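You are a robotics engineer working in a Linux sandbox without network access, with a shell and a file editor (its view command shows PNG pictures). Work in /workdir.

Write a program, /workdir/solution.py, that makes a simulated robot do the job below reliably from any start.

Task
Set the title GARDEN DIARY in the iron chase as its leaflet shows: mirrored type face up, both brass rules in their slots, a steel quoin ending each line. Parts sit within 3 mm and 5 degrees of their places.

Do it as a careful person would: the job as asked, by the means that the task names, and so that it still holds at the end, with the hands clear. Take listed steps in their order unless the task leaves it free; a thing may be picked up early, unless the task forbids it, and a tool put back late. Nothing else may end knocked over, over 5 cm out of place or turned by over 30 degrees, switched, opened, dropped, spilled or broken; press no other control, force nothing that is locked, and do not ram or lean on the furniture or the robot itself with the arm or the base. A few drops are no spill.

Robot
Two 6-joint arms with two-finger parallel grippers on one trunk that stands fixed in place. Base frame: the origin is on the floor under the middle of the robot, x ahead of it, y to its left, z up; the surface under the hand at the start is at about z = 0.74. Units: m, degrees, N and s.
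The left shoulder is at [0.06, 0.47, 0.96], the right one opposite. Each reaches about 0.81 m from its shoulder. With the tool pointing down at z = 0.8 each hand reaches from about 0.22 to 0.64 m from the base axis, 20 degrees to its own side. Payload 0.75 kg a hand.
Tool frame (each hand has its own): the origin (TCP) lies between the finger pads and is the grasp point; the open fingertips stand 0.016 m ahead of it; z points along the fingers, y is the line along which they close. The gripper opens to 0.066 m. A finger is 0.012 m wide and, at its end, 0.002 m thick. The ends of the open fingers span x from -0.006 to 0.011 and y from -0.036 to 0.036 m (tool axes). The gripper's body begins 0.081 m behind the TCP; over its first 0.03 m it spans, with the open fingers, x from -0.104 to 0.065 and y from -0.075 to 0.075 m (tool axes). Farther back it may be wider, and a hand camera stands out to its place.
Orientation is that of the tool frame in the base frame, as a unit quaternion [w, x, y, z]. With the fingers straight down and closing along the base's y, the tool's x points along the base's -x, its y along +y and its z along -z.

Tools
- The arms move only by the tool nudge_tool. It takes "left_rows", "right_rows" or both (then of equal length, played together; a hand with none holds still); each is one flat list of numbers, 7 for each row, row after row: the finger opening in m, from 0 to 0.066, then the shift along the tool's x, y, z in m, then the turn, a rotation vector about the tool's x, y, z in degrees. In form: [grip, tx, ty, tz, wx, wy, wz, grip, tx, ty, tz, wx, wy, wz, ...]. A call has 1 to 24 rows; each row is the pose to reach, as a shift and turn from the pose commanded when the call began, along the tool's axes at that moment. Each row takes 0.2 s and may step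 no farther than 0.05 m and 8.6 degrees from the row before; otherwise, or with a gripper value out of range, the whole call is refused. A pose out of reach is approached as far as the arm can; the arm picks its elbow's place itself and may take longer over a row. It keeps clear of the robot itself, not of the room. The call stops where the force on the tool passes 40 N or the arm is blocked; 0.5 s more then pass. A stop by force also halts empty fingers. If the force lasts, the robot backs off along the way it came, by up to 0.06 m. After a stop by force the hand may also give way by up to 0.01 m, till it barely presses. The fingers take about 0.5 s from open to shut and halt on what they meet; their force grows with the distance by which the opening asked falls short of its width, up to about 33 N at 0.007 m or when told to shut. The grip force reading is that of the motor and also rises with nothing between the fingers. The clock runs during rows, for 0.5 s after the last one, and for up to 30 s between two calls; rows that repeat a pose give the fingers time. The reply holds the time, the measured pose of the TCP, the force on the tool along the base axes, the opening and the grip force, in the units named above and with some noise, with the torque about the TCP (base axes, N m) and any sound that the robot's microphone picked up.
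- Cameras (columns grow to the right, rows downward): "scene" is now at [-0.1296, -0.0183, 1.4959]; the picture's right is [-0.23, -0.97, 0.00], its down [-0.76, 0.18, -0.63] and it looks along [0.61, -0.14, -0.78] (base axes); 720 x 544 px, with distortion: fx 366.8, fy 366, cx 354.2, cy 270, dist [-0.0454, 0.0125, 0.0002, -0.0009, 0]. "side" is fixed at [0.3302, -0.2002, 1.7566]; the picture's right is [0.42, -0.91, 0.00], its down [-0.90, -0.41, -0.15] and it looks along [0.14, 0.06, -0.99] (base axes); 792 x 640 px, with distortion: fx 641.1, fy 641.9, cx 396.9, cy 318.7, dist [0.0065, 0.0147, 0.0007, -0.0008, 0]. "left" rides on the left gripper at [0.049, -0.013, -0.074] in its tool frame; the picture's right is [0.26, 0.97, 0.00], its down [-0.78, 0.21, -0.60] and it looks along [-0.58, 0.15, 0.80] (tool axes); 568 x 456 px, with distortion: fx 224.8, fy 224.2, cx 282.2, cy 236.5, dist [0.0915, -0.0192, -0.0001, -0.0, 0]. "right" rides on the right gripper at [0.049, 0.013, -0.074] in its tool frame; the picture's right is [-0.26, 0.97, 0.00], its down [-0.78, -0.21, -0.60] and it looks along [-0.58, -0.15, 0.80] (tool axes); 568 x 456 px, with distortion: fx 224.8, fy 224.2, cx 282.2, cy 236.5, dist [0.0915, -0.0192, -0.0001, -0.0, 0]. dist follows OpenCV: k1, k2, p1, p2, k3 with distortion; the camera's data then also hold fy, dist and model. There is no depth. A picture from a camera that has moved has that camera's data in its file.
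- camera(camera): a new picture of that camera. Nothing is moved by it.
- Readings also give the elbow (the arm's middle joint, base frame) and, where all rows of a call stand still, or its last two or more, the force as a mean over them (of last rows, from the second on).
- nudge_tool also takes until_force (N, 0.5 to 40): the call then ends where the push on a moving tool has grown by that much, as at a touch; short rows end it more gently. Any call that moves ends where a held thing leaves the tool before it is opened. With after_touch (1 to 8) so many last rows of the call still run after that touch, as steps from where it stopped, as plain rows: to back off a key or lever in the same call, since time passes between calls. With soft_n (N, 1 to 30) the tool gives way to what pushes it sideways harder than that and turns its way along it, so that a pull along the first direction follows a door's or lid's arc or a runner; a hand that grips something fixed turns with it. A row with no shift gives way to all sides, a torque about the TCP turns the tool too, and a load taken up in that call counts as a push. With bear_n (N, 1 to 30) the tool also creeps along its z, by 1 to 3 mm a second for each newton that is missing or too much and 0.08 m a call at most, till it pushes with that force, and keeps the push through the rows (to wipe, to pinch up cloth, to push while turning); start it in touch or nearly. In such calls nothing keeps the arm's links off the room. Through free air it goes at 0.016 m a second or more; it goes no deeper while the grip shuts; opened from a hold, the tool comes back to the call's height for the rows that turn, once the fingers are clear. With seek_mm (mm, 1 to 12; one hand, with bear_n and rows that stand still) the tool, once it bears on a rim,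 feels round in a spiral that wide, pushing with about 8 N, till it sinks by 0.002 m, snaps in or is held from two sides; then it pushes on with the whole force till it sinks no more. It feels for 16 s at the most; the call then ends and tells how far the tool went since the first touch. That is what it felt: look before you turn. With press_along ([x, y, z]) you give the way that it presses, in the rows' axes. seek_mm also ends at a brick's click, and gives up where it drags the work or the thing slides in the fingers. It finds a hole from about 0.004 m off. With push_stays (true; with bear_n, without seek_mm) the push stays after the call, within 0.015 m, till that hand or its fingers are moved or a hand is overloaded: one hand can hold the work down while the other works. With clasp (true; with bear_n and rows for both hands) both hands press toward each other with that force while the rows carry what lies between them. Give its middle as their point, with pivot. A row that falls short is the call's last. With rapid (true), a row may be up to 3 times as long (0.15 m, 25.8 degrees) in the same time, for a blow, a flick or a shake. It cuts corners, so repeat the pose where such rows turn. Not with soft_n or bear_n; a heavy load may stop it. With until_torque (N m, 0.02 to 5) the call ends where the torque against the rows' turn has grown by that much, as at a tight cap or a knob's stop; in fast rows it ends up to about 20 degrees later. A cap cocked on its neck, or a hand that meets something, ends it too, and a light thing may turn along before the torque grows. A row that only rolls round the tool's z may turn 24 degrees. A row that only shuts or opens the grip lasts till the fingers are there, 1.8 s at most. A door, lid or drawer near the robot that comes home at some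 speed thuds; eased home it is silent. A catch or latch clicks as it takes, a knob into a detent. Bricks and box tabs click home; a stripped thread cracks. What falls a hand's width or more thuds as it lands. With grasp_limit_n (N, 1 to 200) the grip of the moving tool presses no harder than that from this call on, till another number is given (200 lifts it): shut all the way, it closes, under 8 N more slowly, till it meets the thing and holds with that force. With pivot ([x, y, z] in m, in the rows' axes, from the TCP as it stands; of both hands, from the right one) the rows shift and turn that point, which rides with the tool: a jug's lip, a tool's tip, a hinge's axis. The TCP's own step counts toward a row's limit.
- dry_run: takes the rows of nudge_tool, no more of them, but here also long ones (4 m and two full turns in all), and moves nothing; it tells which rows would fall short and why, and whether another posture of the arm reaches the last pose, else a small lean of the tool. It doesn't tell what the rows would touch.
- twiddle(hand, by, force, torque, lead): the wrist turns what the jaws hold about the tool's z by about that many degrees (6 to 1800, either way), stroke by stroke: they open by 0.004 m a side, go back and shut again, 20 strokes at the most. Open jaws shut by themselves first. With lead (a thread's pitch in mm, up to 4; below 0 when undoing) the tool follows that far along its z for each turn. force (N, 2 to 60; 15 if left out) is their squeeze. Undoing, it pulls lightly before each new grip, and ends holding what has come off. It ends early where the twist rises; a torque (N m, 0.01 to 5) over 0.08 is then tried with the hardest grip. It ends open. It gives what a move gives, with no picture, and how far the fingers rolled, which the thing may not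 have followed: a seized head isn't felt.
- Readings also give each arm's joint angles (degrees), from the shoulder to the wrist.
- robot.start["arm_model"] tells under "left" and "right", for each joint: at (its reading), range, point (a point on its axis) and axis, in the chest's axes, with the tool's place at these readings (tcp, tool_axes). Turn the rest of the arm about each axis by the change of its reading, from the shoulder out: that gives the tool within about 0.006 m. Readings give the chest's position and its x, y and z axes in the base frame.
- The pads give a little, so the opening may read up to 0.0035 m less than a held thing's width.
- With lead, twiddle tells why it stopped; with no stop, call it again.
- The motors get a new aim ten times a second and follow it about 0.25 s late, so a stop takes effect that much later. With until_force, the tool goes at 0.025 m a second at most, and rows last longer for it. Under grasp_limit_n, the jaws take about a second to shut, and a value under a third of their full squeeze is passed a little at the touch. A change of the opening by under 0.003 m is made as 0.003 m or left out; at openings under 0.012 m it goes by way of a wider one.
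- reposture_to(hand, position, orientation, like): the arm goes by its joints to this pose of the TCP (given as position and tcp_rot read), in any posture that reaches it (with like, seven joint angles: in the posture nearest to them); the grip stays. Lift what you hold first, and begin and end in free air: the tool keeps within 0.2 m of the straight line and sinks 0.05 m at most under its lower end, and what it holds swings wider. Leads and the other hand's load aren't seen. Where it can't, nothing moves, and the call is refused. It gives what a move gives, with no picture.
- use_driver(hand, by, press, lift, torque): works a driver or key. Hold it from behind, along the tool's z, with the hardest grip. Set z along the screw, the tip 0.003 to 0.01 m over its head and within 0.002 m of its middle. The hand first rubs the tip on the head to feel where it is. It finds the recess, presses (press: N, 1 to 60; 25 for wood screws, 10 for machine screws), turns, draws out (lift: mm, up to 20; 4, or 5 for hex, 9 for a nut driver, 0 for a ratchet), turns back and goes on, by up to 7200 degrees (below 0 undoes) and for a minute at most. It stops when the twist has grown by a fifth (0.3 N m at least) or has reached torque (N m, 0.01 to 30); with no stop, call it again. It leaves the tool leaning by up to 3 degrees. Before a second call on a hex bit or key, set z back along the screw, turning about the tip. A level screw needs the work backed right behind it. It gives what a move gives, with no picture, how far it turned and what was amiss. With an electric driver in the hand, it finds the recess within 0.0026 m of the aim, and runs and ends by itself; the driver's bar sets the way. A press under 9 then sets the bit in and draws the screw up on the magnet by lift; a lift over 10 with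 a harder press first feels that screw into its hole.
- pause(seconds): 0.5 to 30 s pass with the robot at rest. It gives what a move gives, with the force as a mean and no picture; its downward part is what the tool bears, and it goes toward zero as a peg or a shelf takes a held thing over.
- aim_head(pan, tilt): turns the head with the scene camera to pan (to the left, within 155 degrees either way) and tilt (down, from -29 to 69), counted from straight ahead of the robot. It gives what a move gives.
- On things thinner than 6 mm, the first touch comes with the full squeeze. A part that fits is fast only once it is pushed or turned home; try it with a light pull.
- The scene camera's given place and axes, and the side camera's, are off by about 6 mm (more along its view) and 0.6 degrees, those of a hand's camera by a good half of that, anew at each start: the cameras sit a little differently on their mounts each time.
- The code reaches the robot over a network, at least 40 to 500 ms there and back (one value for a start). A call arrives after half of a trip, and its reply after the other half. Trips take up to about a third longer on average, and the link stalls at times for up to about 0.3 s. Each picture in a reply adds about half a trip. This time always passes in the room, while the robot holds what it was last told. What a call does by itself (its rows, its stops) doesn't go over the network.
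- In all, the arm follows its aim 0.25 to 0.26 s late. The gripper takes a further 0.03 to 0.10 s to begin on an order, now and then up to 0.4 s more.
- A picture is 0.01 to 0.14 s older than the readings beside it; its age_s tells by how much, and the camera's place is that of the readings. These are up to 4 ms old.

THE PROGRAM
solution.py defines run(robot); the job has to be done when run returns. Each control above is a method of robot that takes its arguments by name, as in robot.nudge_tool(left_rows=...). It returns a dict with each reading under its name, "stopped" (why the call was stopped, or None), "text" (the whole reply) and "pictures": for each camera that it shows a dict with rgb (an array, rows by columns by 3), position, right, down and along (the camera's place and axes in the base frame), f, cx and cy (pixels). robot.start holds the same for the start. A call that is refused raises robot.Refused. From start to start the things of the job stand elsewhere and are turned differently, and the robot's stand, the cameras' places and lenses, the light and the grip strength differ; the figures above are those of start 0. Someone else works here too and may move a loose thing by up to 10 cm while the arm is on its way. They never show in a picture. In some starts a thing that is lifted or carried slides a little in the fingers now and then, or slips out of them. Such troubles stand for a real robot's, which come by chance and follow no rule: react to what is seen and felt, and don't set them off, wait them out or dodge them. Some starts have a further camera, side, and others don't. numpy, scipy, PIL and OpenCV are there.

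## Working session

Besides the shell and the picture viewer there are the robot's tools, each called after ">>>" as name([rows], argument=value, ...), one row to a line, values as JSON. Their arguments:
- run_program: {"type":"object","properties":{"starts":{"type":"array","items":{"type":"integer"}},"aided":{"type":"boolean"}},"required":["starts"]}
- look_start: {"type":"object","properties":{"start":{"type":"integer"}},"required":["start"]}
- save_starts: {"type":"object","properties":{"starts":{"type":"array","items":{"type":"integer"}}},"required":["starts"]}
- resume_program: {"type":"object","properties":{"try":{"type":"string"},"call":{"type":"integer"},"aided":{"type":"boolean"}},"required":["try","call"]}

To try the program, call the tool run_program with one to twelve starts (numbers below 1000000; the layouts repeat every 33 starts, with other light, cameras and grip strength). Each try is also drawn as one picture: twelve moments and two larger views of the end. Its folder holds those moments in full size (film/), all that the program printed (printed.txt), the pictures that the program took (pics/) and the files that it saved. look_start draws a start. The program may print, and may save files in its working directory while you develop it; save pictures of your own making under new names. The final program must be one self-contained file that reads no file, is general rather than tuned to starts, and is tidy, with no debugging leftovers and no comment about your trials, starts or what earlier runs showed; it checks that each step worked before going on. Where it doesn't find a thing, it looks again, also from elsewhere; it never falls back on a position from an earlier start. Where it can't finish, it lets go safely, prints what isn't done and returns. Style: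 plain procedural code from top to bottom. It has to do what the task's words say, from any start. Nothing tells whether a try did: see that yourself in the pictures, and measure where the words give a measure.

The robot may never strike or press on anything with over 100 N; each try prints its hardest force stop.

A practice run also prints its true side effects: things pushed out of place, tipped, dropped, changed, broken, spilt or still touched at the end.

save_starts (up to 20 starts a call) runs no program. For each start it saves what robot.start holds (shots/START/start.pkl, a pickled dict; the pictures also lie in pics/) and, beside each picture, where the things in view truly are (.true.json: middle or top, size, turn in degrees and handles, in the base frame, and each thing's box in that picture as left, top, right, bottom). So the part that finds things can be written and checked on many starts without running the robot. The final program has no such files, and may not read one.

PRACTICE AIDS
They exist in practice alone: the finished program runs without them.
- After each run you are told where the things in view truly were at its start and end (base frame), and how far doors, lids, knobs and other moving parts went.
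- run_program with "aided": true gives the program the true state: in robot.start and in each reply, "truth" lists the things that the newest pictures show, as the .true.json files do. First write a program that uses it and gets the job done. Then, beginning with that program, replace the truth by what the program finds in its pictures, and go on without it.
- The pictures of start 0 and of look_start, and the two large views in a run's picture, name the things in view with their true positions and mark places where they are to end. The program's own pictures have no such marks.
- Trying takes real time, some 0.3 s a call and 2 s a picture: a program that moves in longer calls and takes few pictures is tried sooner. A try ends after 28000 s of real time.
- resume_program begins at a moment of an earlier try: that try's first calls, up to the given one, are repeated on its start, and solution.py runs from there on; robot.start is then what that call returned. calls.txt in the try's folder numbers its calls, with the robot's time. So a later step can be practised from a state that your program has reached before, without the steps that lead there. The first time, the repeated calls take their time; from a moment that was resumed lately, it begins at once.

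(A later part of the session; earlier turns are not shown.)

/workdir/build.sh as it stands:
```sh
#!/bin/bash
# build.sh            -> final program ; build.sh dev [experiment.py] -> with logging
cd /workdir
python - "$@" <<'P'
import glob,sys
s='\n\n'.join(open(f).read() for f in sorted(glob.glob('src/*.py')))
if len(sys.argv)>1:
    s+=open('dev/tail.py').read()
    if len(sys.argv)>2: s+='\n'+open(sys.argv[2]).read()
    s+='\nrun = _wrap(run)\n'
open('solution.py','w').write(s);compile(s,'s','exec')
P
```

View /workdir/tmp/a1.png

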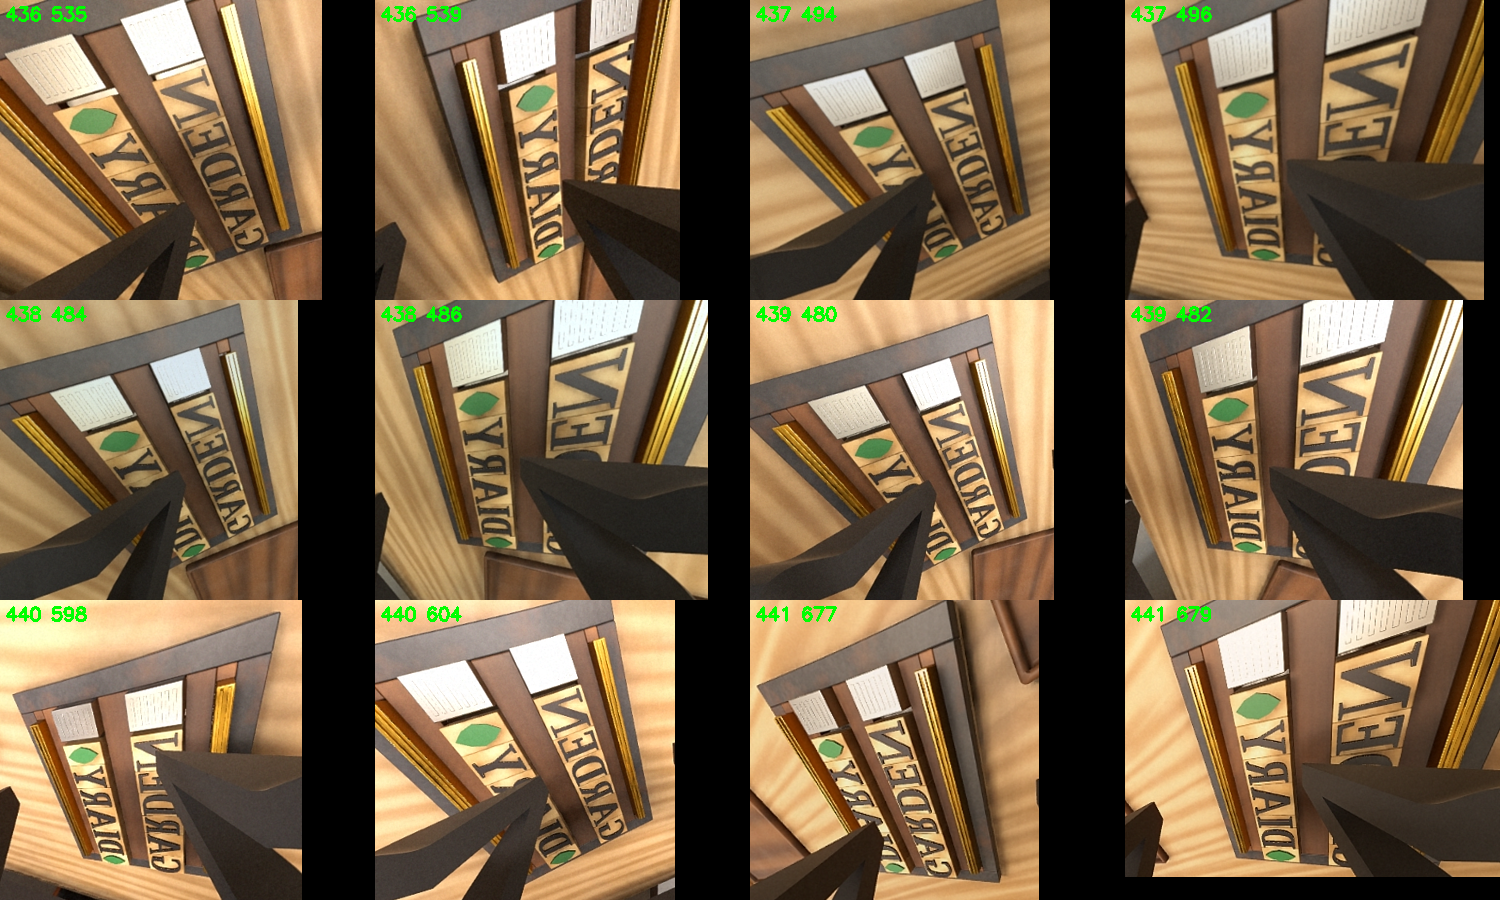

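View /workdir/tmp/a2.png

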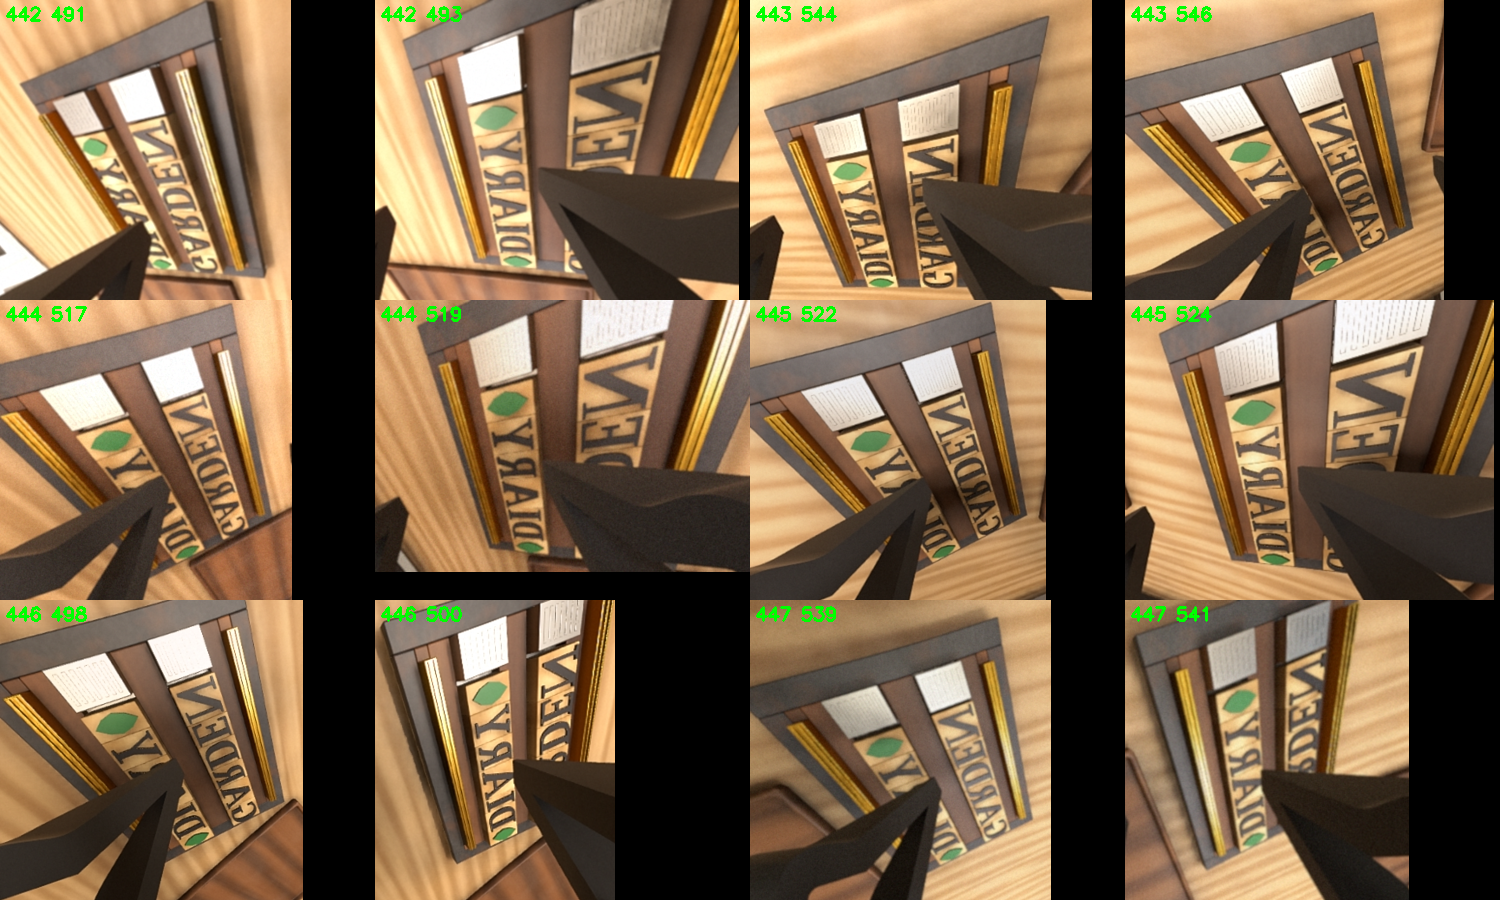

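```bash
cd /workdir && export OPENBLAS_NUM_THREADS=1; cat dev/seq.py; python dev/seq.py 050_start441 400 505; cat src/70_chase.py
```

```text
# seq.py RUN a b [width] [cols] : contact sheet of the pictures numbered a..b in pics/
import sys,cv2,numpy as np,glob,os
a,b=int(sys.argv[2]),int(sys.argv[3]);w=int(sys.argv[4]) if len(sys.argv)>4 else 250;c=int(sys.argv[5]) if len(sys.argv)>5 else 6;ims=[]
for f in sorted(glob.glob('/workdir/runs/%s/pics/*t.png'%sys.argv[1]),key=lambda f:int(os.path.basename(f).split('_')[0])):
    if a<=int(os.path.basename(f).split('_')[0])<=b:
        im=cv2.resize(cv2.imread(f),(w,w*4//5),interpolation=cv2.INTER_AREA);cv2.putText(im,os.path.basename(f)[:5],(5,16),0,.5,(0,255,0),2);ims.append(im)
while len(ims)%c: ims.append(ims[0]*0)
cv2.imwrite('/workdir/tmp/a.png',np.vstack([np.hstack(ims[k:k+c]) for k in range(0,len(ims),c)]))
# ---------------------------------------------------------------- the chase

@functools.cache
def places(spread=True):
    """The parts in the leaflet's order, as (kind, pose in the chase). A line is spread evenly, or pushed up to its start."""
    parts = [("rule", shift(0, side * np.mean(SLOT), BED)) for side in (1, -1)]
    for line, y in zip(LINES, np.array([1, -1]) * np.mean(CHANNEL)):
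        widths = np.array([WIDTHS[kind] for kind in line])
        gap = spread * (2 * INNER[0] - widths.sum()) / (len(line) + 1)
        parts += [(kind, shift(x, y, BED)) for kind, x in zip(line, INNER[0] - np.cumsum(widths + gap) + widths / 2)]
    return sorted(parts, key=lambda part: {"rule": 1, "quoin": 2}.get(part[0], 0))


def set_parts_model(but=None):
    return [box for index, T in WORLD["set"].items() if index != but for box in placed(part_model(places()[index][0]), T)]


def measure_chase(view, held=(), expected=False):
    """Measures the chase in a hand's picture, near where it was last seen. Returns whether it is there.

    Its long edges agree also after a shift along them, so a share of the edges across it has to agree too.
    Less has to agree where it is expected, because it has only just been seen or touched."""
    last = WORLD["chase"]
    guess = flat(*last[:3, 3], yaw_of(last))
    fit = fit_model(view, inverse(view["T"]) @ guess, chase_model(), (0.006, 0.006, 0.002, 0.008, 0.008, 0.06), (10, 5, 2),
                    set_parts_model() + placed(held, inverse(guess)), spacing=0.003)
    ends = np.abs(fit["directions"][:, 1]) > 0.9
    least_share, least_count, least_ends = (0.33, 35, 0.15) if expected else (0.42, 55, 0.36)
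    if fit["share"] < least_share or fit["count"] < least_count or (ends.sum() >= 10 and share_of(fit, ends) < least_ends):
        return False
    WORLD["chase"] = view["T"] @ fit["T"]
    return True


def find_chase(held=()):
    """Looks for the chase with the right hand's camera, from farther off each time; held is a model in the tool's frame."""
    for distance, aside in ((0.22, 0), (0.27, 40), (0.3, -40), (0.34, 80), (0.34, -80)):
        last = WORLD["chase"]
        T = viewpoint("right", last[:3, 3], from_shoulder("right", last[:3, 3])[1] + aside, 0, distance)
        if T is None or not travel("right", T):
            continue
        view = look("right")
        xs, ys = (np.arange(-0.26, 0.26, 0.005) + middle for middle in last[:2, 3])
        matches = scan(view, "chase", xs, ys, TABLE + FRAME, 0.25)[:5]
        guesses = [flat(x, y, TABLE, yaw_of(last) + wrap(yaw - yaw_of(last), 180)) for _, _, x, y, yaw in matches]
        for guess in [last, *guesses, last @ shift(0.012), last @ shift(-0.012)]:
            WORLD["chase"] = guess
            if all(measure_chase(view, placed(held, tool_pose("right"))) for _ in range(2)):
                return
        WORLD["chase"] = last
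    raise Trouble("the chase was not found")


def workable(chase, spare):
    """Whether the right hand reaches every place of the chase at this pose."""
    return all(reachable("right", chase @ places()[i][1] @ grip(places()[i][0]), spare) for i in (0, 6, 13, 14, 15, 16))


def working_place():
    """The nearest pose to which the chase slides freely and where it is well in the right hand's reach, or None."""
    chase = WORLD["chase"]
    things = footprints() + [(tray, np.array(TRAY) / 2) for tray in WORLD["trays"].values()]
    rim, choices = apply(chase, outline(OUTER, 0.012)), []
    for x in np.arange(0.33, 0.52, 0.01):
        for y in np.arange(-0.26, -0.04, 0.01):
            way = np.array([x, y, chase[2, 3]]) - chase[:3, 3]
            swept = np.vstack([rim + share * way for share in np.linspace(0.15, 1, 8)])
            room = min(swept[:, 0].min() - TABLE_EDGE, *(clearance(swept, *thing) for thing in things))
            reach = from_shoulder("right", (x, y))[0]
            choices.append((np.linalg.norm(way) + 2 * max(reach - 0.47, 0) + 8 * max(0.012 - room, 0), *way))
    moved = (shift(*way) @ chase for _, *way in sorted(choices))
    return next((T for T in moved if workable(T, 3)), None)


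def handles(way):
    """Reachable poses for pinching the chase's rim and drawing it that way, as (pose of the tool, opening)."""
    chase, ahead = WORLD["chase"], way / np.linalg.norm(way)
    rims = [(flat((INNER[0] + OUTER[0]) / 2, side * np.mean(CHANNEL), BED, 90), OUTER[0] - INNER[0]) for side in (-1, 1)]
    rims += [(flat(x, (CHANNEL[1] + OUTER[1]) / 2, BED), OUTER[1] - CHANNEL[1]) for x in np.arange(-0.06, 0.061, 0.015)]
    things = footprints() + [(chase @ T, np.array(SIZE[places()[index][0]]) / 2) for index, T in WORLD["set"].items()]
    choices = []
    for rim, width in [(chase @ spin("z", half) @ rim, width) for half in (0, 180) for rim, width in rims]:
        lever = rim[:3, 3] - chase[:3, 3]
        askew = abs(np.cross(lever, ahead)[2]) + max(0, -lever @ ahead) + 0.06 * abs(rim[:3, 0] @ ahead)
        choices += [(askew + 0.003 * lean, *rim[:3, 3], yaw_of(rim), width + 0.016, lean) for lean in (0, 8, 16, 24, 32)]
    for _, x, y, z, along, opening, lean in sorted(choices):
        bearing = from_shoulder("right", (x, y))[1]
        for yaw in sorted(along + np.array([0, 180]), key=lambda yaw: abs(wrap(yaw - bearing))):
            T = flat(x, y, z, bearing) @ spin("y", -lean) @ spin("z", yaw - bearing) @ DOWN @ shift(*-PINCH)
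            if all(reachable("right", U, 1) for U in (T, lifted(T), shift(*way) @ T)) and hand_room(T, opening, things) > 0.002:
                yield T, opening


def drag(T, way, opening):
    """Pinches the chase's rim at the pose T and slides the chase that way, the fingertips resting on its bed."""
    lead = np.array([0, 0, -0.006])
    if not move("right", shift(*lead) @ T, stride=0.005) or off_by("right", T) > 0.008:
        return
    move("right", opening=0)
    T = tool_pose("right")
    for share in [*np.linspace(0, 1, int(np.linalg.norm(way) / 0.025) + 2)[1:], 1]:
        wanted = shift(*share * way) @ T
        if ARMS["right"]["gap"] < 0.008 or not move("right", shift(*lead) @ wanted, stride=0.008, dwell=1):
            break
        lead = np.clip(lead + 0.8 * (wanted - tool_pose("right"))[:3, 3], (-0.04, -0.04, -0.01), (0.04, 0.04, -0.005))
    here = tool_pose("right")
    WORLD["chase"] = shift(*(here - T)[:2, 3]) @ WORLD["chase"]
    move("right", here)
    move("right", opening=opening - 0.006)


def draw_chase_near():
    """Slides the chase, which has just been measured, over the table till the right hand reaches all of it."""
    for _ in range(7):
        goal = None if workable(WORLD["chase"], 2) else working_place()
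        way = None if goal is None else goal[:3, 3] - WORLD["chase"][:3, 3]
        handle = None if goal is None else next(handles(way), None)
        if handle is None:
            break
        from_chase, opening = inverse(WORLD["chase"]) @ handle[0], handle[1]
        if travel("right", shift(z=0.035) @ handle[0], opening) and measure_chase(look("right"), expected=True):
            drag(WORLD["chase"] @ from_chase, way, opening)
        find_chase()
    if not workable(WORLD["chase"], 0):
        raise Trouble("the chase could not be drawn into reach")
```

View /workdir/tmp/a.png

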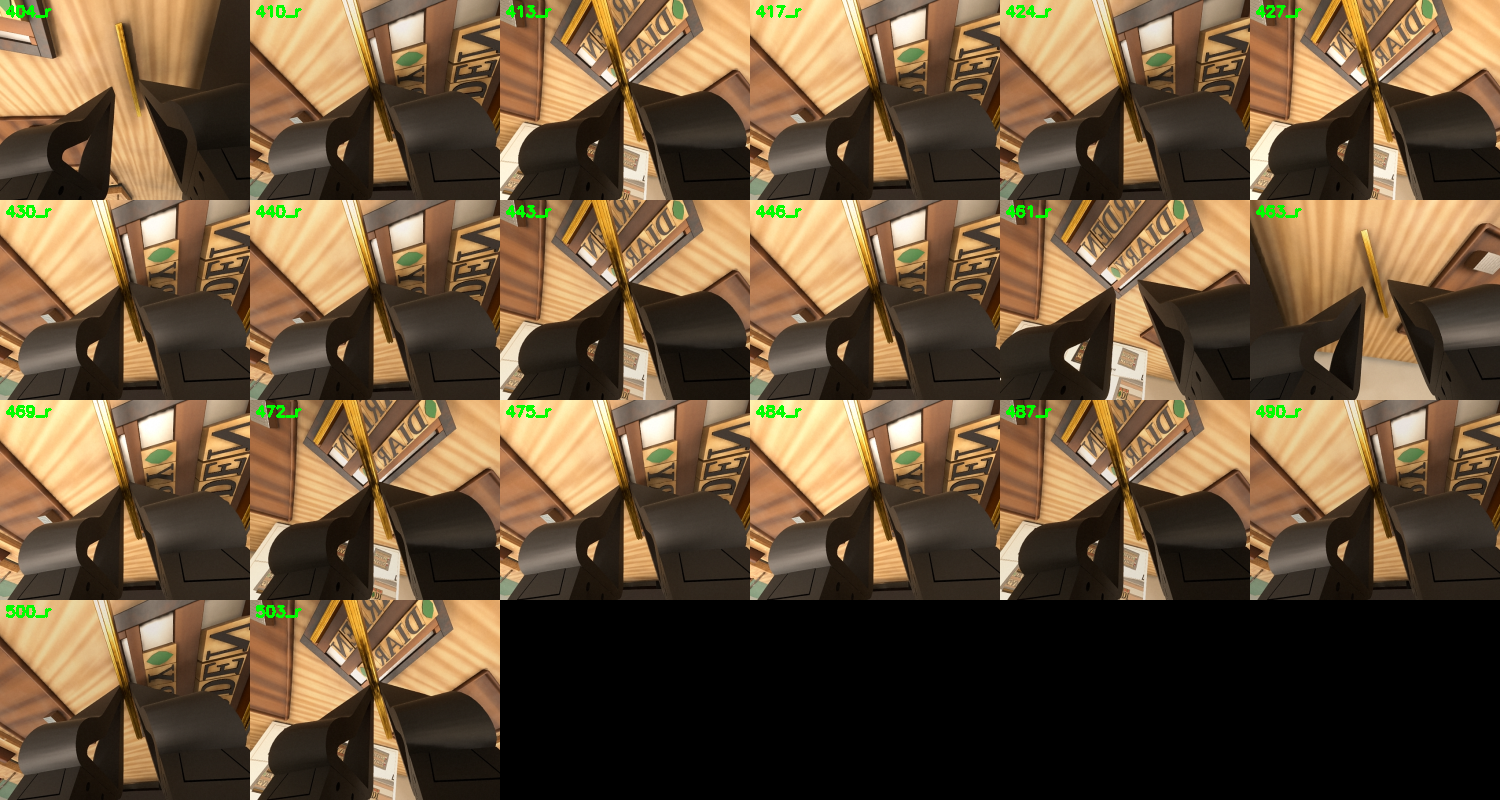

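```bash
cd /workdir && sed -n '385,440p' runs/050_start441/calls.txt | awk '{printf "%s:%s:%s  ", $1,$2,substr($4,1,3)} END{print ""}'; ls runs/050_start441/pics | sed -n '1,400p' | grep png | tr '\n' ' ' | cut -c1-2500; ./build.sh dev
```

```text
385:905.0:nud  386:905.8:nud  387:905.9:cam  388:908.1:nud  389:910.2:nud  390:912.3:nud  391:917.0:nud  392:921.6:nud  393:926.2:nud  394:927.1:nud  395:929.3:nud  396:929.5:cam  397:934.3:nud  398:935.1:nud  399:935.2:cam  400:940.5:nud  401:941.4:nud  402:941.5:cam  403:943.8:nud  404:945.8:nud  405:947.9:nud  406:952.6:nud  407:957.2:nud  408:961.8:nud  409:962.7:nud  410:968.3:nud  411:971.9:nud  412:973.5:nud  413:974.4:nud  414:975.6:nud  415:980.1:nud  416:980.2:cam  417:985.4:nud  418:985.5:cam  419:986.9:nud  420:988.9:nud  421:990.0:nud  422:994.6:nud  423:998.3:nud  424:998.4:cam  425:1003.3:nud  426:1004.1:nud  427:1004.2:cam  428:1009.5:nud  429:1010.4:nud  430:1010.6:cam  431:1012.8:nud  432:1014.8:nud  433:1016.9:nud  434:1021.6:nud  435:1026.2:nud  436:1030.8:nud  437:1033.1:nud  438:1033.2:cam  439:1038.0:nud  440:1038.9:nud  
000_left.png 000_right.png 000_scene.png 000_side.png 005_scene.png 009_left.png 011_left.png 014_left.png 016_left.png 019_left.png 021_left.png 024_left.png 028_right.png 031_right.png 033_right.png 036_right.png 038_right.png 041_right.png 043_right.png 046_right.png 048_right.png 051_right.png 067_right.png 071_left.png 085_right.png 091_right.png 099_right.png 103_right.png 111_right.png 118_right.png 121_right.png 128_right.png 135_right.png 139_right.png 145_right.png 152_right.png 157_left.png 170_right.png 175_right.png 184_right.png 188_right.png 194_right.png 203_right.png 206_right.png 213_right.png 220_right.png 224_right.png 234_right.png 241_right.png 247_right.png 250_right.png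 257_right.png 264_right.png 269_left.png 282_right.png 287_right.png 294_right.png 299_left.png 312_right.png 318_right.png 325_right.png 329_left.png 342_right.png 347_right.png 353_right.png 357_right.png 363_right.png 370_right.png 373_right.png 380_right.png 388_right.png 393_left.png 404_right.png 410_right.png 413_right.png 417_right.png 424_right.png 427_right.png 430_right.png 440_right.png 443_right.png 446_right.png 461_right.png 463_right.png 469_right.png 472_right.png 475_right.png 484_right.png 487_right.png 490_right.png 500_right.png 503_right.png 507_right.png 520_right.png 522_right.png 529_right.png 532_right.png 535_right.png 545_right.png 548_right.png 551_right.png 561_right.png 564_right.png 567_right.png 580_right.png 583_right.png 589_right.png 599_right.png 602_right.png 607_right.png 610_right.png 617_right.png 619_right.png 631_right.png 636_right.png 639_right.png 648_right.png 650_right.png 653_right.png 655_right.png 657_right.png 659_right.png 661_right.png 663_right.png 665_right.png 667_right.png 669_right.png 671_right.png 673_right.png 675_right.png 677_right.png 679_right.png 681_right.png 683_right.png 685_right.png 695_right.png 703_right.png 710_right.png 712_right.png 714_right.png 
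```

>>> run_program(starts=[441,440])

```text
start 441: the program ran to its end; ended at 1509 s after 678 calls; force stops 0; side effects: none; picture: runs/051_start441/film.png
truly, at the start (base frame, m): iron chase middle [0.579, -0.147, 0.748], turned 160.0 degrees; letter g type middle [0.516, 0.113, 0.756], turned -109.0 degrees; letter a type middle [0.534, -0.342, 0.756], turned -101.0 degrees; letter r type middle [0.569, 0.045, 0.756], turned -111.0 degrees; letter d type middle [0.597, -0.401, 0.756], turned -89.0 degrees; letter e type middle [0.463, 0.182, 0.756], turned -100.0 degrees; letter n type middle [0.462, -0.39, 0.756], turned -96.0 degrees; leaf ornament middle [0.457, -0.444, 0.756], turned -101.0 degrees; letter d type middle [0.437, 0.077, 0.756], turned -104.0 degrees; letter i type middle [0.602, -0.347, 0.756], turned -90.0 degrees; letter a type middle [0.529, 0.166, 0.756], turned -102.0 degrees; letter r type middle [0.525, -0.449, 0.756], turned -96.0 degrees; letter y type middle [0.45, 0.13, 0.756], turned -104.0 degrees; leaf ornament middle [0.53, -0.395, 0.756], turned -96.0 degrees; brass rule middle [0.543, -0.501, 0.756], turned -5.0 degrees; steel quoin middle [0.503, 0.061, 0.755], turned -108.0 degrees
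truly, at the end (base frame, m): iron chase middle [0.43, -0.175, 0.748], turned 156.0 degrees; letter g type middle [0.355, -0.172, 0.758], turned 156.0 degrees; letter a type middle [0.378, -0.182, 0.758], turned 156.0 degrees; letter r type middle [0.448, -0.153, 0.758], turned 156.0 degrees; letter d type middle [0.42, -0.201, 0.758], turned 156.0 degrees; letter e type middle [0.439, -0.209, 0.758], turned 156.0 degrees; letter n type middle [0.46, -0.218, 0.758], turned 156.0 degrees; leaf ornament middle [0.373, -0.12, 0.758], turned 156.0 degrees; letter d type middle [0.392, -0.129, 0.758], turned 156.0 degrees; letter i type middle [0.408, -0.136, 0.758], turned 156.0 degrees; letter a type middle [0.427, -0.144, 0.758], turned 156.0 degrees; letter r type middle [0.4, -0.192, 0.758], turned 156.0 degrees; letter y type middle [0.468, -0.162, 0.758], turned 156.0 degrees; leaf ornament middle [0.487, -0.171, 0.758], turned 156.0 degrees; brass rule middle [0.405, -0.232, 0.758], turned 156.0 degrees; steel quoin middle [0.506, -0.179, 0.757], turned 156.0 degrees
All parts are set.
calls 678 pics 137 real 1112 cpu 123

start 440: the program ran to its end; ended at 1255 s after 549 calls; force stops 0; side effects: none; picture: runs/051_start440/film.png
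truly, at the start (base frame, m): iron chase middle [0.386, -0.103, 0.748], turned -169.0 degrees; letter g type middle [0.509, 0.141, 0.756], turned -97.0 degrees; letter a type middle [0.457, -0.291, 0.756], turned -85.0 degrees; letter r type middle [0.575, 0.085, 0.756], turned -99.0 degrees; letter d type middle [0.534, -0.332, 0.756], turned -74.0 degrees; letter e type middle [0.443, 0.198, 0.756], turned -88.0 degrees; letter n type middle [0.4, -0.357, 0.756], turned -81.0 degrees; leaf ornament middle [0.41, -0.41, 0.756], turned -86.0 degrees; letter d type middle [0.439, 0.09, 0.756], turned -92.0 degrees; letter i type middle [0.524, -0.279, 0.756], turned -75.0 degrees; letter a type middle [0.511, 0.195, 0.756], turned -90.0 degrees; letter r type middle [0.477, -0.398, 0.756], turned -81.0 degrees; letter y type middle [0.441, 0.144, 0.756], turned -92.0 degrees; leaf ornament middle [0.467, -0.344, 0.756], turned -81.0 degrees; brass rule middle [0.507, -0.443, 0.756], turned 10.0 degrees; steel quoin middle [0.507, 0.088, 0.755], turned -96.0 degrees
truly, at the end (base frame, m): iron chase middle [0.386, -0.103, 0.748], turned -169.0 degrees; letter g type middle [0.322, -0.142, 0.758], turned -169.0 degrees; letter a type middle [0.348, -0.137, 0.758], turned -169.0 degrees; letter r type middle [0.389, -0.074, 0.758], turned -169.0 degrees; letter d type middle [0.393, -0.129, 0.758], turned -169.0 degrees; letter e type middle [0.413, -0.125, 0.758], turned -169.0 degrees; letter n type middle [0.437, -0.121, 0.758], turned -169.0 degrees; leaf ornament middle [0.309, -0.089, 0.758], turned -169.0 degrees; letter d type middle [0.329, -0.086, 0.758], turned -169.0 degrees; letter i type middle [0.346, -0.082, 0.758], turned -169.0 degrees; letter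 a type middle [0.366, -0.079, 0.758], turned -169.0 degrees; letter r type middle [0.371, -0.133, 0.758], turned -169.0 degrees; letter y type middle [0.412, -0.07, 0.758], turned -169.0 degrees; leaf ornament middle [0.432, -0.067, 0.758], turned -169.0 degrees; brass rule middle [0.398, -0.164, 0.758], turned 11.0 degrees; steel quoin middle [0.451, -0.063, 0.757], turned -169.0 degrees
All parts are set.
calls 549 pics 108 real 801 cpu 98
```

```bash
cd /workdir && cp tmp/final_050.py solution.py; export OPENBLAS_NUM_THREADS=1; python tmp/ri.py 051; python dev/sum.py 051; cat dev/tr.py
```

```text
051 440 yaw-169 [13@375 u0.6 z-2.3 p-0.5 r46] seen u-0.5 z-1.9 p0.9; [14@412 u-3.0 z4.2 p0.5 r54] [14@427 u-1.3 z-1.1 p-0.0 r53] seen u-1.8 z-2.6 p-0.4;
051 441 yaw 156 [13@351 u0.2 z-2.8 p0.4 r42] seen u0.3 z-1.2 p-1.1; [14@388 u-1.0 z8.7 p0.8 r53] [14@404 u-1.8 z8.9 p0.7 r54] [14@419 u-1.4 z7.7 p0.7 r53] [14@445 u-1.8 z9.3 p0.8 r53] [14@460 u-0.9 z8.1 p0.6 r53] [14@475 u-0.1 z7.4 p0.5 r53] [14@500 u0.1 z4.1 p0.1 r53] [14@509 u0.3 z2.8 p0.2 r53] [14@525 u-0.2 z3.9 p0.4 r53] [14@534 u-0.4 z3.9 p0.3 r53] [14@561 u-1.3 z-1.8 p0.4 r53] seen u-0.7 z-3.2 p0.5;
051_start440 38 fc(390,-104); 319 unsettled; 403 fc(390,-104); 417 fc(390,-104); 429 ins14 x2 True; 525 mend12; 532 mend11; 541 mend5
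051_start441 38 fc(580,-146); 54 fc(431,-176); 379 fc(432,-176); 393 fc(432,-176); 409 fc(431,-176); 419 ins14 x3 False; 425 fc(432,-176); 435 fc(432,-176); 450 fc(431,-176); 465 fc(431,-176); 475 ins14 x3 False; 481 fc(432,-176); 491 fc(431,-176); 514 fc(431,-176); 534 ins14 x4 False; 540 fc(431,-176); 550 fc(432,-176); 655 mend12; 663 mend11; 670 mend5
# tr.py RUN [from call] [to call] [m] : trace of a run
import sys;sys.path.insert(0,'/workdir/dev');from load import *;load(globals(),'99');from logs import *
np.set_printoptions(precision=1)
L=getlog(sys.argv[1]);a=int(sys.argv[2]) if len(sys.argv)>2 else 0;b=int(sys.argv[3]) if len(sys.argv)>3 else 9999;opt=sys.argv[4] if len(sys.argv)>4 else ''
def tw(T): return twist(T)*np.repeat([1000,180/np.pi],3)
def P(T): return '(%.1f,%.1f,%.1f|%.1f ln%.1f)'%(*T[:3,3]*1000,yaw_of(T),lean_of(T))
def sh(x):
    if isinstance(x,np.ndarray) and x.shape==(4,4): return P(x)
    if isinstance(x,dict) and 'part' in x: return '%s %s ln%.0f%s'%(x['hand'],sh(x['part']),180-lean_of(x['T']),' plain'*x.get('plain',0))
    if isinstance(x,dict): return x.get('kind','')+(P(x['T']) if 'kind' in x else '.')
    if isinstance(x,list): return '['+' '.join(sh(v) for v in x[:3])+']'
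    return '%.4g'%x if isinstance(x,float) else str(x)
for e in L['log']:
    if not a<=e['n']<=b: continue
    k=e['k']
    if k=='view': print(e['n'],'VIEW',e['v']['camera'])
    if k=='fit' and 'f' in opt: print('    fit',e['what'],'%.2f'%e['share'],e['count'],tw(inverse(e['guess'])@e['T']))
    if k=='call' and e['r'].get('stopped'): print(e['n'],'STOP',e['r']['stopped'])
    if k=='move' and 'm' in opt:
        t=e['targets'][-1] if e['targets'] else e['T']
        print(e['n'],'  mv',e['h'][0],len(e['targets']),(apply(t,PINCH)*1000).round().astype(int),'err',(apply(e['T'],PINCH)-apply(t,PINCH))*1000,np.degrees(twist(e['T']@inverse(t))[3:]),'gap %.1f'%(e['gap']*1000),*(['trim',np.degrees(e['trim'])] if 't' in opt else []))
    if k=='in' and 'arms' in e: print(e['n'],'>',e['name'],*[sh(x) for x in e['a'][:2]])
    if k=='out':
        if e['name']=='measure_held': print(e['n'],'< held',tw(e['a'][2]@inverse(e['r'])) if e['r'] is not None else None)
        elif e['name']=='measure_chase': print(e['n'],'< chase',e['r'],P(e['chase']))
        else: print(e['n'],'<',e['name'],sh(e['r']))
if 'l' in opt: print(' '.join(sh(p) for p in L['end']['world']['loose']))
```

```bash
cd /workdir && export OPENBLAS_NUM_THREADS=1; python dev/tr.py 051_start441 340 420 mf | cut -c1-170; cat src/00_head.py | sed -n 1,80p
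```

```text
340   mv r 5 [ 521 -500  827] err [-0.8 -1.1 -1. ] [ 0.2  0.1 -0.5] gap 25.9
341 VIEW right
    fit 150x8 0.93 231 [-0.2  1.6  0.4  1.8  0.1 -0. ]
    fit 150x8 0.93 231 [-0.   0.4  0.5 -1.8 -0.1 -0.8]
    fit I 0.30 28 [ 1.4  0.  -0.1  0.  -0.   4.7]
342   mv r 1 [ 546 -501  782] err [-0.5 -0.4 -0.1] [ 0.1  0.1 -0.2] gap 25.9
343   mv r 7 [ 546 -501  758] err [-1.6  1.  -0.7] [0.  0.3 0.3] gap 25.9
343 < settle True
344   mv r 0 [ 545 -500  757] err [0. 0. 0.] [0. 0. 0.] gap 7.5
344 < pick (2.4,0.0,28.1|0.0 ln179.7)
344 < fetch (2.4,0.0,28.1|0.0 ln179.7)
344 > insert 13 (2.4,0.0,28.1|0.0 ln179.7)
346   mv r 5 [ 440 -247  801] err [0.4 1.  0.8] [-0.1 -0.3  0.3] gap 7.5
347 VIEW right
347 < held [0. 0. 0. 0. 0. 0.]
    fit chase 0.63 225 [ 0.7  2.8  2.7  0.7 -0.   0. ]
347 < chase True (430.3,-177.6,746.1|156.3 ln0.7)
348   mv r 7 [ 415 -238  785] err [-0.3 -0.1 -1.3] [-0.1  0.  -0. ] gap 7.5
348 < settle True
351   mv r 9 [ 408 -236  763] err [-0.4  2.4 -0.5] [-0.1 -0.4  0.2] gap 7.5
352   mv r 1 [ 407 -233  763] err [ 3.1 -2.1  1.3] [-0.   0.1 -0.5] gap 17.4
353   mv r 1 [ 407 -233  803] err [ 1.1 -0.4  0.4] [-0.1 -0.2 -0.3] gap 17.4
353 < insert True
354   mv r 5 [ 419 -278  840] err [ 1.7 -1.4  1.9] [ 0.2 -0.5 -0.3] gap 65.9
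355 VIEW right
    fit chase 0.59 335 [-0.  -2.8 -3.8 -0.1 -0.4  0.2]
355 < chase True (431.4,-175.0,742.3|156.5 ln0.4)
    fit 150x8 0.74 154 [ 0.3 -0.4 -1.2  0.1 -1.1 -0.1]
355 < measure_seat (0.3,62.1,4.8|-0.1 ln1.1)
355 < check_seat True
355 < set_part None
355 > set_part 14
355 > fetch rule
355 > search rule 1
355 < search None
355 > pick left rule(566.1,214.1,744.0|-13.6 ln0.0) ln0
357   mv r 5 [ 356 -380  864] err [ 0.4 -1.  -0.8] [-0.1  0.  -0.3] gap 65.9
358   mv l 5 [542 220 827] err [ 0.6 -0.3  0.5] [ 0.3  0.1 -0.5] gap 25.9
359 VIEW left
    fit 150x8 0.88 217 [-1.2 -0.9  0.6 -0.9  0.1  0. ]
    fit 150x8 0.88 217 [ 3.6 -0.6  0.6  0.9 -0.1  0.4]
360   mv l 1 [565 214 782] err [-0.8 -1.2  0.8] [-0.  -0.1 -0.2] gap 25.9
361   mv l 7 [565 214 758] err [-2.5 -0.9 -2.8] [-0.1  0.2 -0.3] gap 25.9
362   mv l 7 [565 214 758] err [-0.6 -0.1 -1.4] [0.1 0.3 0.4] gap 25.9
362 < settle True
363   mv l 0 [564 213 756] err [0. 0. 0.] [0. 0. 0.] gap 7.5
363 < pick (3.5,0.0,27.4|0.0 ln179.7)
363 > put_down left rule
365   mv l 5 [275  -1 782] err [-0.9 -0.6 -2.1] [ 0.1 -0.2 -0.6] gap 7.5
366   mv l 1 [275  -1 746] err [2.3 0.  8.1] [-0.2 -0.3  0.3] gap 7.5
367   mv l 1 [277  -1 754] err [-0.8  1.3 -3.4] [0.2 0.  0.2] gap 24.5
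368   mv l 1 [277  -1 808] err [ 2.7 -1.7  1.5] [-0.  -0.2  0.4] gap 24.5
368 < put_down rule(277.3,-0.0,740.0|90.3 ln0.0)
368 > search rule 1
368 < search None
368 > search rule 1
368 < search None
368 > pick right rule(277.3,-0.0,740.0|90.3 ln0.0) ln0 plain
369   mv l 5 [336 300 904] err [-0.5 -1.6  0.7] [-0.2 -0.3  0.1] gap 24.5
370   mv r 5 [277 -25 823] err [-1.4  0.7 -1.7] [-0.5  0.3  0.1] gap 25.9
371 VIEW right
    fit 150x8 0.96 238 [-1.2  3.2  2.1  0.8  0.1 -0.1]
    fit 150x8 0.96 236 [ 0.7 -0.8  2.2  0.8  0.2  0.2]
    fit A 0.17 31 [  2.2  -1.5  -0.1   0.    0.1 -12.1]
    fit A 0.19 44 [-1.4  0.5 -1.7  0.1  0.2  0.6]
372   mv r 1 [274  -1 779] err [ 0.7 -0.  -0.6] [-0.1 -0.2  0.1] gap 25.9
373   mv r 7 [274  -1 755] err [ 0.1 -0.1 -0.1] [ 0.1 -0.1 -0.3] gap 25.9
373 < settle True
374   mv r 0 [274  -2 755] err [0. 0. 0.] [0. 0. 0.] gap 7.5
374 < pick (3.9,0.0,28.7|0.0 ln179.9)
374 < fetch (3.9,0.0,28.7|0.0 ln179.9)
374 > insert 14 (3.9,0.0,28.7|0.0 ln179.9)
375   mv r 5 [ 488 -131  800] err [ 0.7 -2.2 -2.9] [0.  0.3 0.2] gap 7.5
376 VIEW right
376 < held [-0.  0.  0.  0.  0.  0.]
    fit chase 0.51 73 [ 0.2  0.6  0.5 -0.4  0.3 -0.1]
376 < chase False (431.4,-175.0,742.3|156.5 ln0.4)
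378   mv r 5 [ 462 -161  874] err [-0.4  0.5 -0.2] [-0.3 -0.1 -0.1] gap 7.5
379 VIEW right
    fit chase 0.82 318 [-0.6  1.2  0.9 -0.4 -0.2 -0.2]
379 < chase True (431.5,-176.3,743.2|156.3 ln0.4)
    fit chase 0.82 318 [-0.   0.   0.  -0.4 -0.2  0. ]
379 < chase True (431.5,-176.3,743.2|156.3 ln0.4)
379 < find_chase None
381   mv r 5 [ 488 -133  802] err [-2.1  1.4 -0.4] [-0.  -0.   0.4] gap 7.5
382 VIEW right
382 < held [-0.  0.  0.  0.  0.  0.]
    fit chase 0.59 81 [ 1.4 -1.6  0.4 -0.   0.1 -0.6]
382 < chase True (430.9,-174.3,743.6|155.7 ln0.1)
383   mv r 7 [ 465 -121  782] err [0.2 2.  0.3] [-0.  -0.1  0.1] gap 7.5
384   mv r 7 [ 465 -121  782] err [ 0.7 -1.   0.2] [0.3 0.2 0. ] gap 7.5
384 < settle True
388   mv r 9 [ 458 -118  760] err [ 2.2  5.4 11. ] [ 0.4 -1.  -0.4] gap 7.5
389   mv r 5 [ 487 -131  802] err [-0.4 -0.8 -1.8] [ 0.1 -0.  -0.1] gap 7.5
390 VIEW right
390 < held [-0.  0.  0.  0.  0.  0.]
    fit chase 0.53 64 [-0.3 -0.1  0.3  0.1  0.  -0.2]
390 < chase False (430.9,-174.3,743.6|155.7 ln0.1)
392   mv r 5 [ 461 -160  875] err [ 1.5 -0.7 -0.2] [-0.2 -0.1 -0.3] gap 7.5
393 VIEW right
    fit chase 0.84 323 [-1.2  1.1 -0.2 -0.4 -0.1  0.6]
393 < chase True (431.5,-175.8,743.3|156.3 ln0.4)
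    fit chase 0.83 322 [-0.   0.  -0.  -0.4 -0.2 -0. ]
393 < chase True (431.5,-175.8,743.3|156.3 ln0.4)
393 < find_chase None
395   mv r 5 [ 488 -133  802] err [-1.7  1.2 -0.7] [-0.   0.2  0.3] gap 7.5
396 VIEW right
396 < held [-0.  0.  0.  0.  0.  0.]
    fit chase 0.57 78 [ 1.2 -1.1  0.6  0.  -0.  -0.7]
396 < chase True (430.9,-174.3,743.9|155.5 ln0.0)
397   mv r 7 [ 465 -121  782] err [-1.5  1.5  1.4] [0.  0.  0.3] gap 7.5
398   mv r 7 [ 465 -121  782] err [ 0.8 -2.7 -1.2] [-0.1  0.1 -0.4] gap 7.5
399   mv r 7 [ 465 -121  782] err [0.3 1.6 1. ] [-0.  -0.1  0.1] gap 7.5
400   mv r 7 [ 465 -121  782] err [-0.7 -0.5  0.4] [ 0.  -0.  -0.1] gap 7.5
400 < settle True
404   mv r 9 [ 458 -118  761] err [ 3.2  5.5 11.2] [ 0.6 -1.1 -0.2] gap 7.5
405   mv r 5 [ 488 -132  802] err [-0.5 -2.8 -2.7] [ 0.   0.1 -0.2] gap 7.5
406 VIEW right
406 < held [-0.  0.  0.  0.  0.  0.]
    fit chase 0.56 79 [-0.1  0.2 -0.5  0.1 -0.   0.3]
406 < chase False (430.9,-174.3,743.9|155.5 ln0.0)
408   mv r 5 [ 461 -160  875] err [0.6 0.4 0.9] [-0.2 -0.1  0. ] gap 7.5
409 VIEW right
    fit chase 0.83 323 [-1.2  1.5 -0.7 -0.4 -0.1  0.8]
409 < chase True (431.3,-176.1,743.2|156.3 ln0.4)
    fit chase 0.83 326 [-0.   0.  -0.  -0.4 -0.1 -0. ]
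409 < chase True (431.3,-176.1,743.2|156.3 ln0.4)
409 < find_chase None
411   mv r 5 [ 487 -133  802] err [-0.2  2.4  1.1] [ 0.  -0.2  0.1] gap 7.5
412 VIEW right
412 < held [-0.  0.  0.  0.  0.  0.]
    fit chase 0.49 76 [ 1.1 -1.2  0.4 -0.2  0.  -0.4]
412 < chase True (430.8,-174.6,743.6|155.8 ln0.2)
413   mv r 7 [ 465 -121  782] err [-1.9  2.6  1. ] [ 0.4 -0.1  0.6] gap 7.5
414   mv r 7 [ 465 -121  782] err [ 1.6 -0.4  0.7] [ 0.  -0.1 -0.3] gap 7.5
415   mv r 7 [ 465 -121  782] err [0.1 0.7 1.1] [-0.2  0.1 -0.1] gap 7.5
415 < settle True
419   mv r 9 [ 457 -118  761] err [ 2.3  4.6 10. ] [ 0.6 -1.1 -0.2] gap 7.5
419 < insert False
419 > put_down right rule
420   mv r 5 [ 350 -345  783] err [ 1.2  1.  -0.3] [ 0.5 -0.3 -0.6] gap 7.5
"""Sets the title GARDEN DIARY in the iron chase: mirrored type, two brass rules and two steel quoins.

The head camera finds the chase and the trays. Each arm calibrates itself on the type that its own camera sees.
The right hand draws the chase into its reach and sets every part; what it cannot reach, a hand first brings to a
clear spot on the table. Lengths are in metres and angles in degrees, except joint angles and twists (radians).
"""
import functools
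import itertools

import cv2
import numpy as np
from scipy.ndimage import binary_closing, binary_opening, gaussian_filter1d, label, maximum_filter, median_filter
from scipy.optimize import least_squares
from scipy.spatial.transform import Rotation

# The title as the leaflet shows it. Mirrored type runs from the right end of a line to the left.
LINES = (("G", "A", "R", "D", "E", "N", "quoin"), ("leaf", "D", "I", "A", "R", "Y", "leaf", "quoin"))

# The parts' bodies (along the line, across it, height) and the outlines of their reliefs in tenths of a millimetre.
WIDTHS = {"G": 0.0244, "A": 0.0275, "R": 0.0199, "D": 0.0229, "E": 0.0183, "N": 0.0261, "I": 0.0129, "Y": 0.0215,
          "leaf": 0.0170, "quoin": 0.0220}
QUOINS = {"quoin": (0.022, 0.032, 0.021), "upended quoin": (0.021, 0.022, 0.032)}
RULES = {"rule": (0.150, 0.008, 0.023), "fallen rule": (0.150, 0.023, 0.008)}
TUMBLED = {f"{how} {kind}": size for kind, width in WIDTHS.items() if kind != "quoin" for how, size in (
    ("fallen", (0.0206, 0.032, width)), ("upended", (0.0206, width, 0.032)), ("overturned", (width, 0.032, 0.023)))}
SIZE = {**{kind: (width, 0.032, 0.0206) for kind, width in WIDTHS.items()}, **QUOINS, **RULES, **TUMBLED}
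LETTERS = tuple("GARDENIY")
EITHER_WAY = ("N", "I", "leaf", *QUOINS, *RULES, *TUMBLED)   # these look the same after a half turn
RELIEF = 0.0024
GLYPHS = {
    "G": "-84 121 -59 131 -25 139 24 137 65 121 94 89 110 42 113 -19 100 -75 77 -107 51 -127 13 -137 -40 -135 -91 "
         "-121 -92 -35 -111 -26 -110 -11 -15 -11 -15 -26 -41 -33 -40 -109 -19 -115 6 -114 28 -105 45 -83 59 -42 60 "
         "23 51 70 31 104 -5 115 -42 109 -66 93 -69 61 -85 58",
    "A": "-26 138 26 138 109 -113 126 -122 126 -137 54 -137 57 -122 84 -115 63 -48 -25 -48 -47 -115 -23 -122 -20 "
         "-137 -127 -137 -127 -123 -109 -115 / 17 87 57 -23 -18 -23",
    "R": "-15 137 87 137 89 121 69 111 69 -113 87 -122 88 -137 8 -137 11 -121 30 -115 29 -21 10 -25 -34 -137 -89 "
         "-137 -86 -121 -69 -114 -29 -19 -52 8 -60 47 -58 88 -45 118 / 30 113 29 1 -5 5 -19 28 -20 86 -8 109",
    "D": "-17 137 101 137 103 122 78 110 78 -113 101 -121 103 -136 -23 -137 -58 -123 -84 -97 -101 -43 -103 32 -91 "
         "82 -75 106 -52 126 / 29 113 29 -113 -13 -113 -34 -99 -47 -69 -51 -18 -50 34 -44 65 -33 89 -11 108",
    "E": "-70 138 80 138 79 121 59 112 59 -113 79 -122 81 -138 -78 -137 -81 -60 -69 -61 -58 -112 15 -113 16 -10 "
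         "-27 -10 -34 -39 -46 -41 -46 44 -34 44 -28 16 16 15 15 112 -50 111 -58 67 -70 67",
    "N": "-117 137 -37 136 -39 120 -68 112 -67 -34 43 136 121 137 118 120 92 111 91 -115 117 -123 117 -138 38 -137 "
         "42 -123 70 -115 69 75 -68 -135 -90 -139 -89 111 -117 121",
    "I": "-53 135 50 137 49 119 27 112 27 -116 49 -122 49 -137 -52 -137 -50 -122 -25 -114 -25 111 -50 120",
    "Y": "-97 139 -32 138 -35 122 -55 112 -16 5 23 112 1 121 0 139 93 140 96 122 77 113 21 -27 21 -112 48 -121 52 "
         "-137 -55 -138 -52 -121 -25 -113 -24 -27 -77 111 -97 123",
    "leaf": "0 133 47 70 67 -1 47 -74 0 -135 -46 -72 -64 0 -45 71",
}

# The chase: distances from its middle, and heights over the table.
OUTER, INNER = (0.0960, 0.0799), (0.0820, 0.0668)
CHANNEL, SLOT, SLOT_END = (0.01105, 0.0438), (0.0581, 0.0668), 0.0757
BED, STRIP, FRAME = 0.006, 0.0157, 0.016
TABLE, TABLE_EDGE = 0.74, 0.23
SLAB = (0.198, 0.772, 0.829)   # what the arms stand on, with a margin: its front, underside and top
TRAY, TRAY_FLOOR, TRAY_RIM = (0.290, 0.228), 0.004, 0.011

# Rough colours, as (top, side) for the solids. The sides of steel mirror the ground.
TABLE_COLOUR, TRAY_COLOUR, SHADE = (195, 150, 90), (105, 68, 45), (115, 85, 48)
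BOXWOOD, INK, GREEN = ((200, 160, 95), (125, 92, 46)), ((70, 66, 62), (40, 35, 30)), ((70, 120, 55), (35, 60, 28))
STEEL, BRASS = ((190, 186, 180), None), ((175, 125, 32), (78, 42, 8))
IRON, FURNITURE = ((75, 72, 68), (26, 25, 23)), ((130, 82, 52), (50, 28, 14))
BED_COLOURS = ((185, 178, 160), (40, 40, 40))

# A finger in the tool's frame, y counted outward from the opening: five points round the outline of its end
# (inner face, tip, back), and points that enclose the rest of it.
FINGER_END = np.array([[-10.0, 2.3, -10.0], [-1.05, -0.1, 15.6], [8.9, -0.1, 15.6], [8.9, 2.0, 15.6], [14.1, 12.8, -10.0]]) / 1000
FINGER_ROOT = np.array([[-34, 7, -75], [22, 6, -48], [22, 30, -48], [22, 30, -75], [22, 6, -75]]) / 1000
KNUCKLE = np.array([[x, y, z] for x in (-5, 29) for y in (5, 30) for z in (-42, -62)]) / 1000
CAMERA_BROW = np.array([[66, y, -61] for y in range(-36, 37, 12)]) / 1000   # the camera's foremost edge
HAND_BODY = np.array([[x, y, z] for x in (-104, -60, -20, 20, 65) for y in (-75, -35, 0, 35, 75) for z in (-81, -111)]) / 1000
PINCH = np.array([0.004, 0.0, 0.0156])   # the middle between the fingertips' edges
OPEN = 0.066

HANDS = ("right", "left")
PARK = {"right": (0.28, -0.48, 1.01), "left": (0.30, 0.45, 1.0)}    # out of the head camera's way
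ASIDE = {"right": (0.36, -0.38, 0.88), "left": (0.34, 0.30, 0.92)}   # out of the other hand's way
CARRY = TABLE + 0.068   # height of the fingertips between two places
HOVER = 0.035           # how far over a grasp the hand takes its last look
GRIP_HEIGHT = 0.0132    # fingertips over the foot of a held part
```

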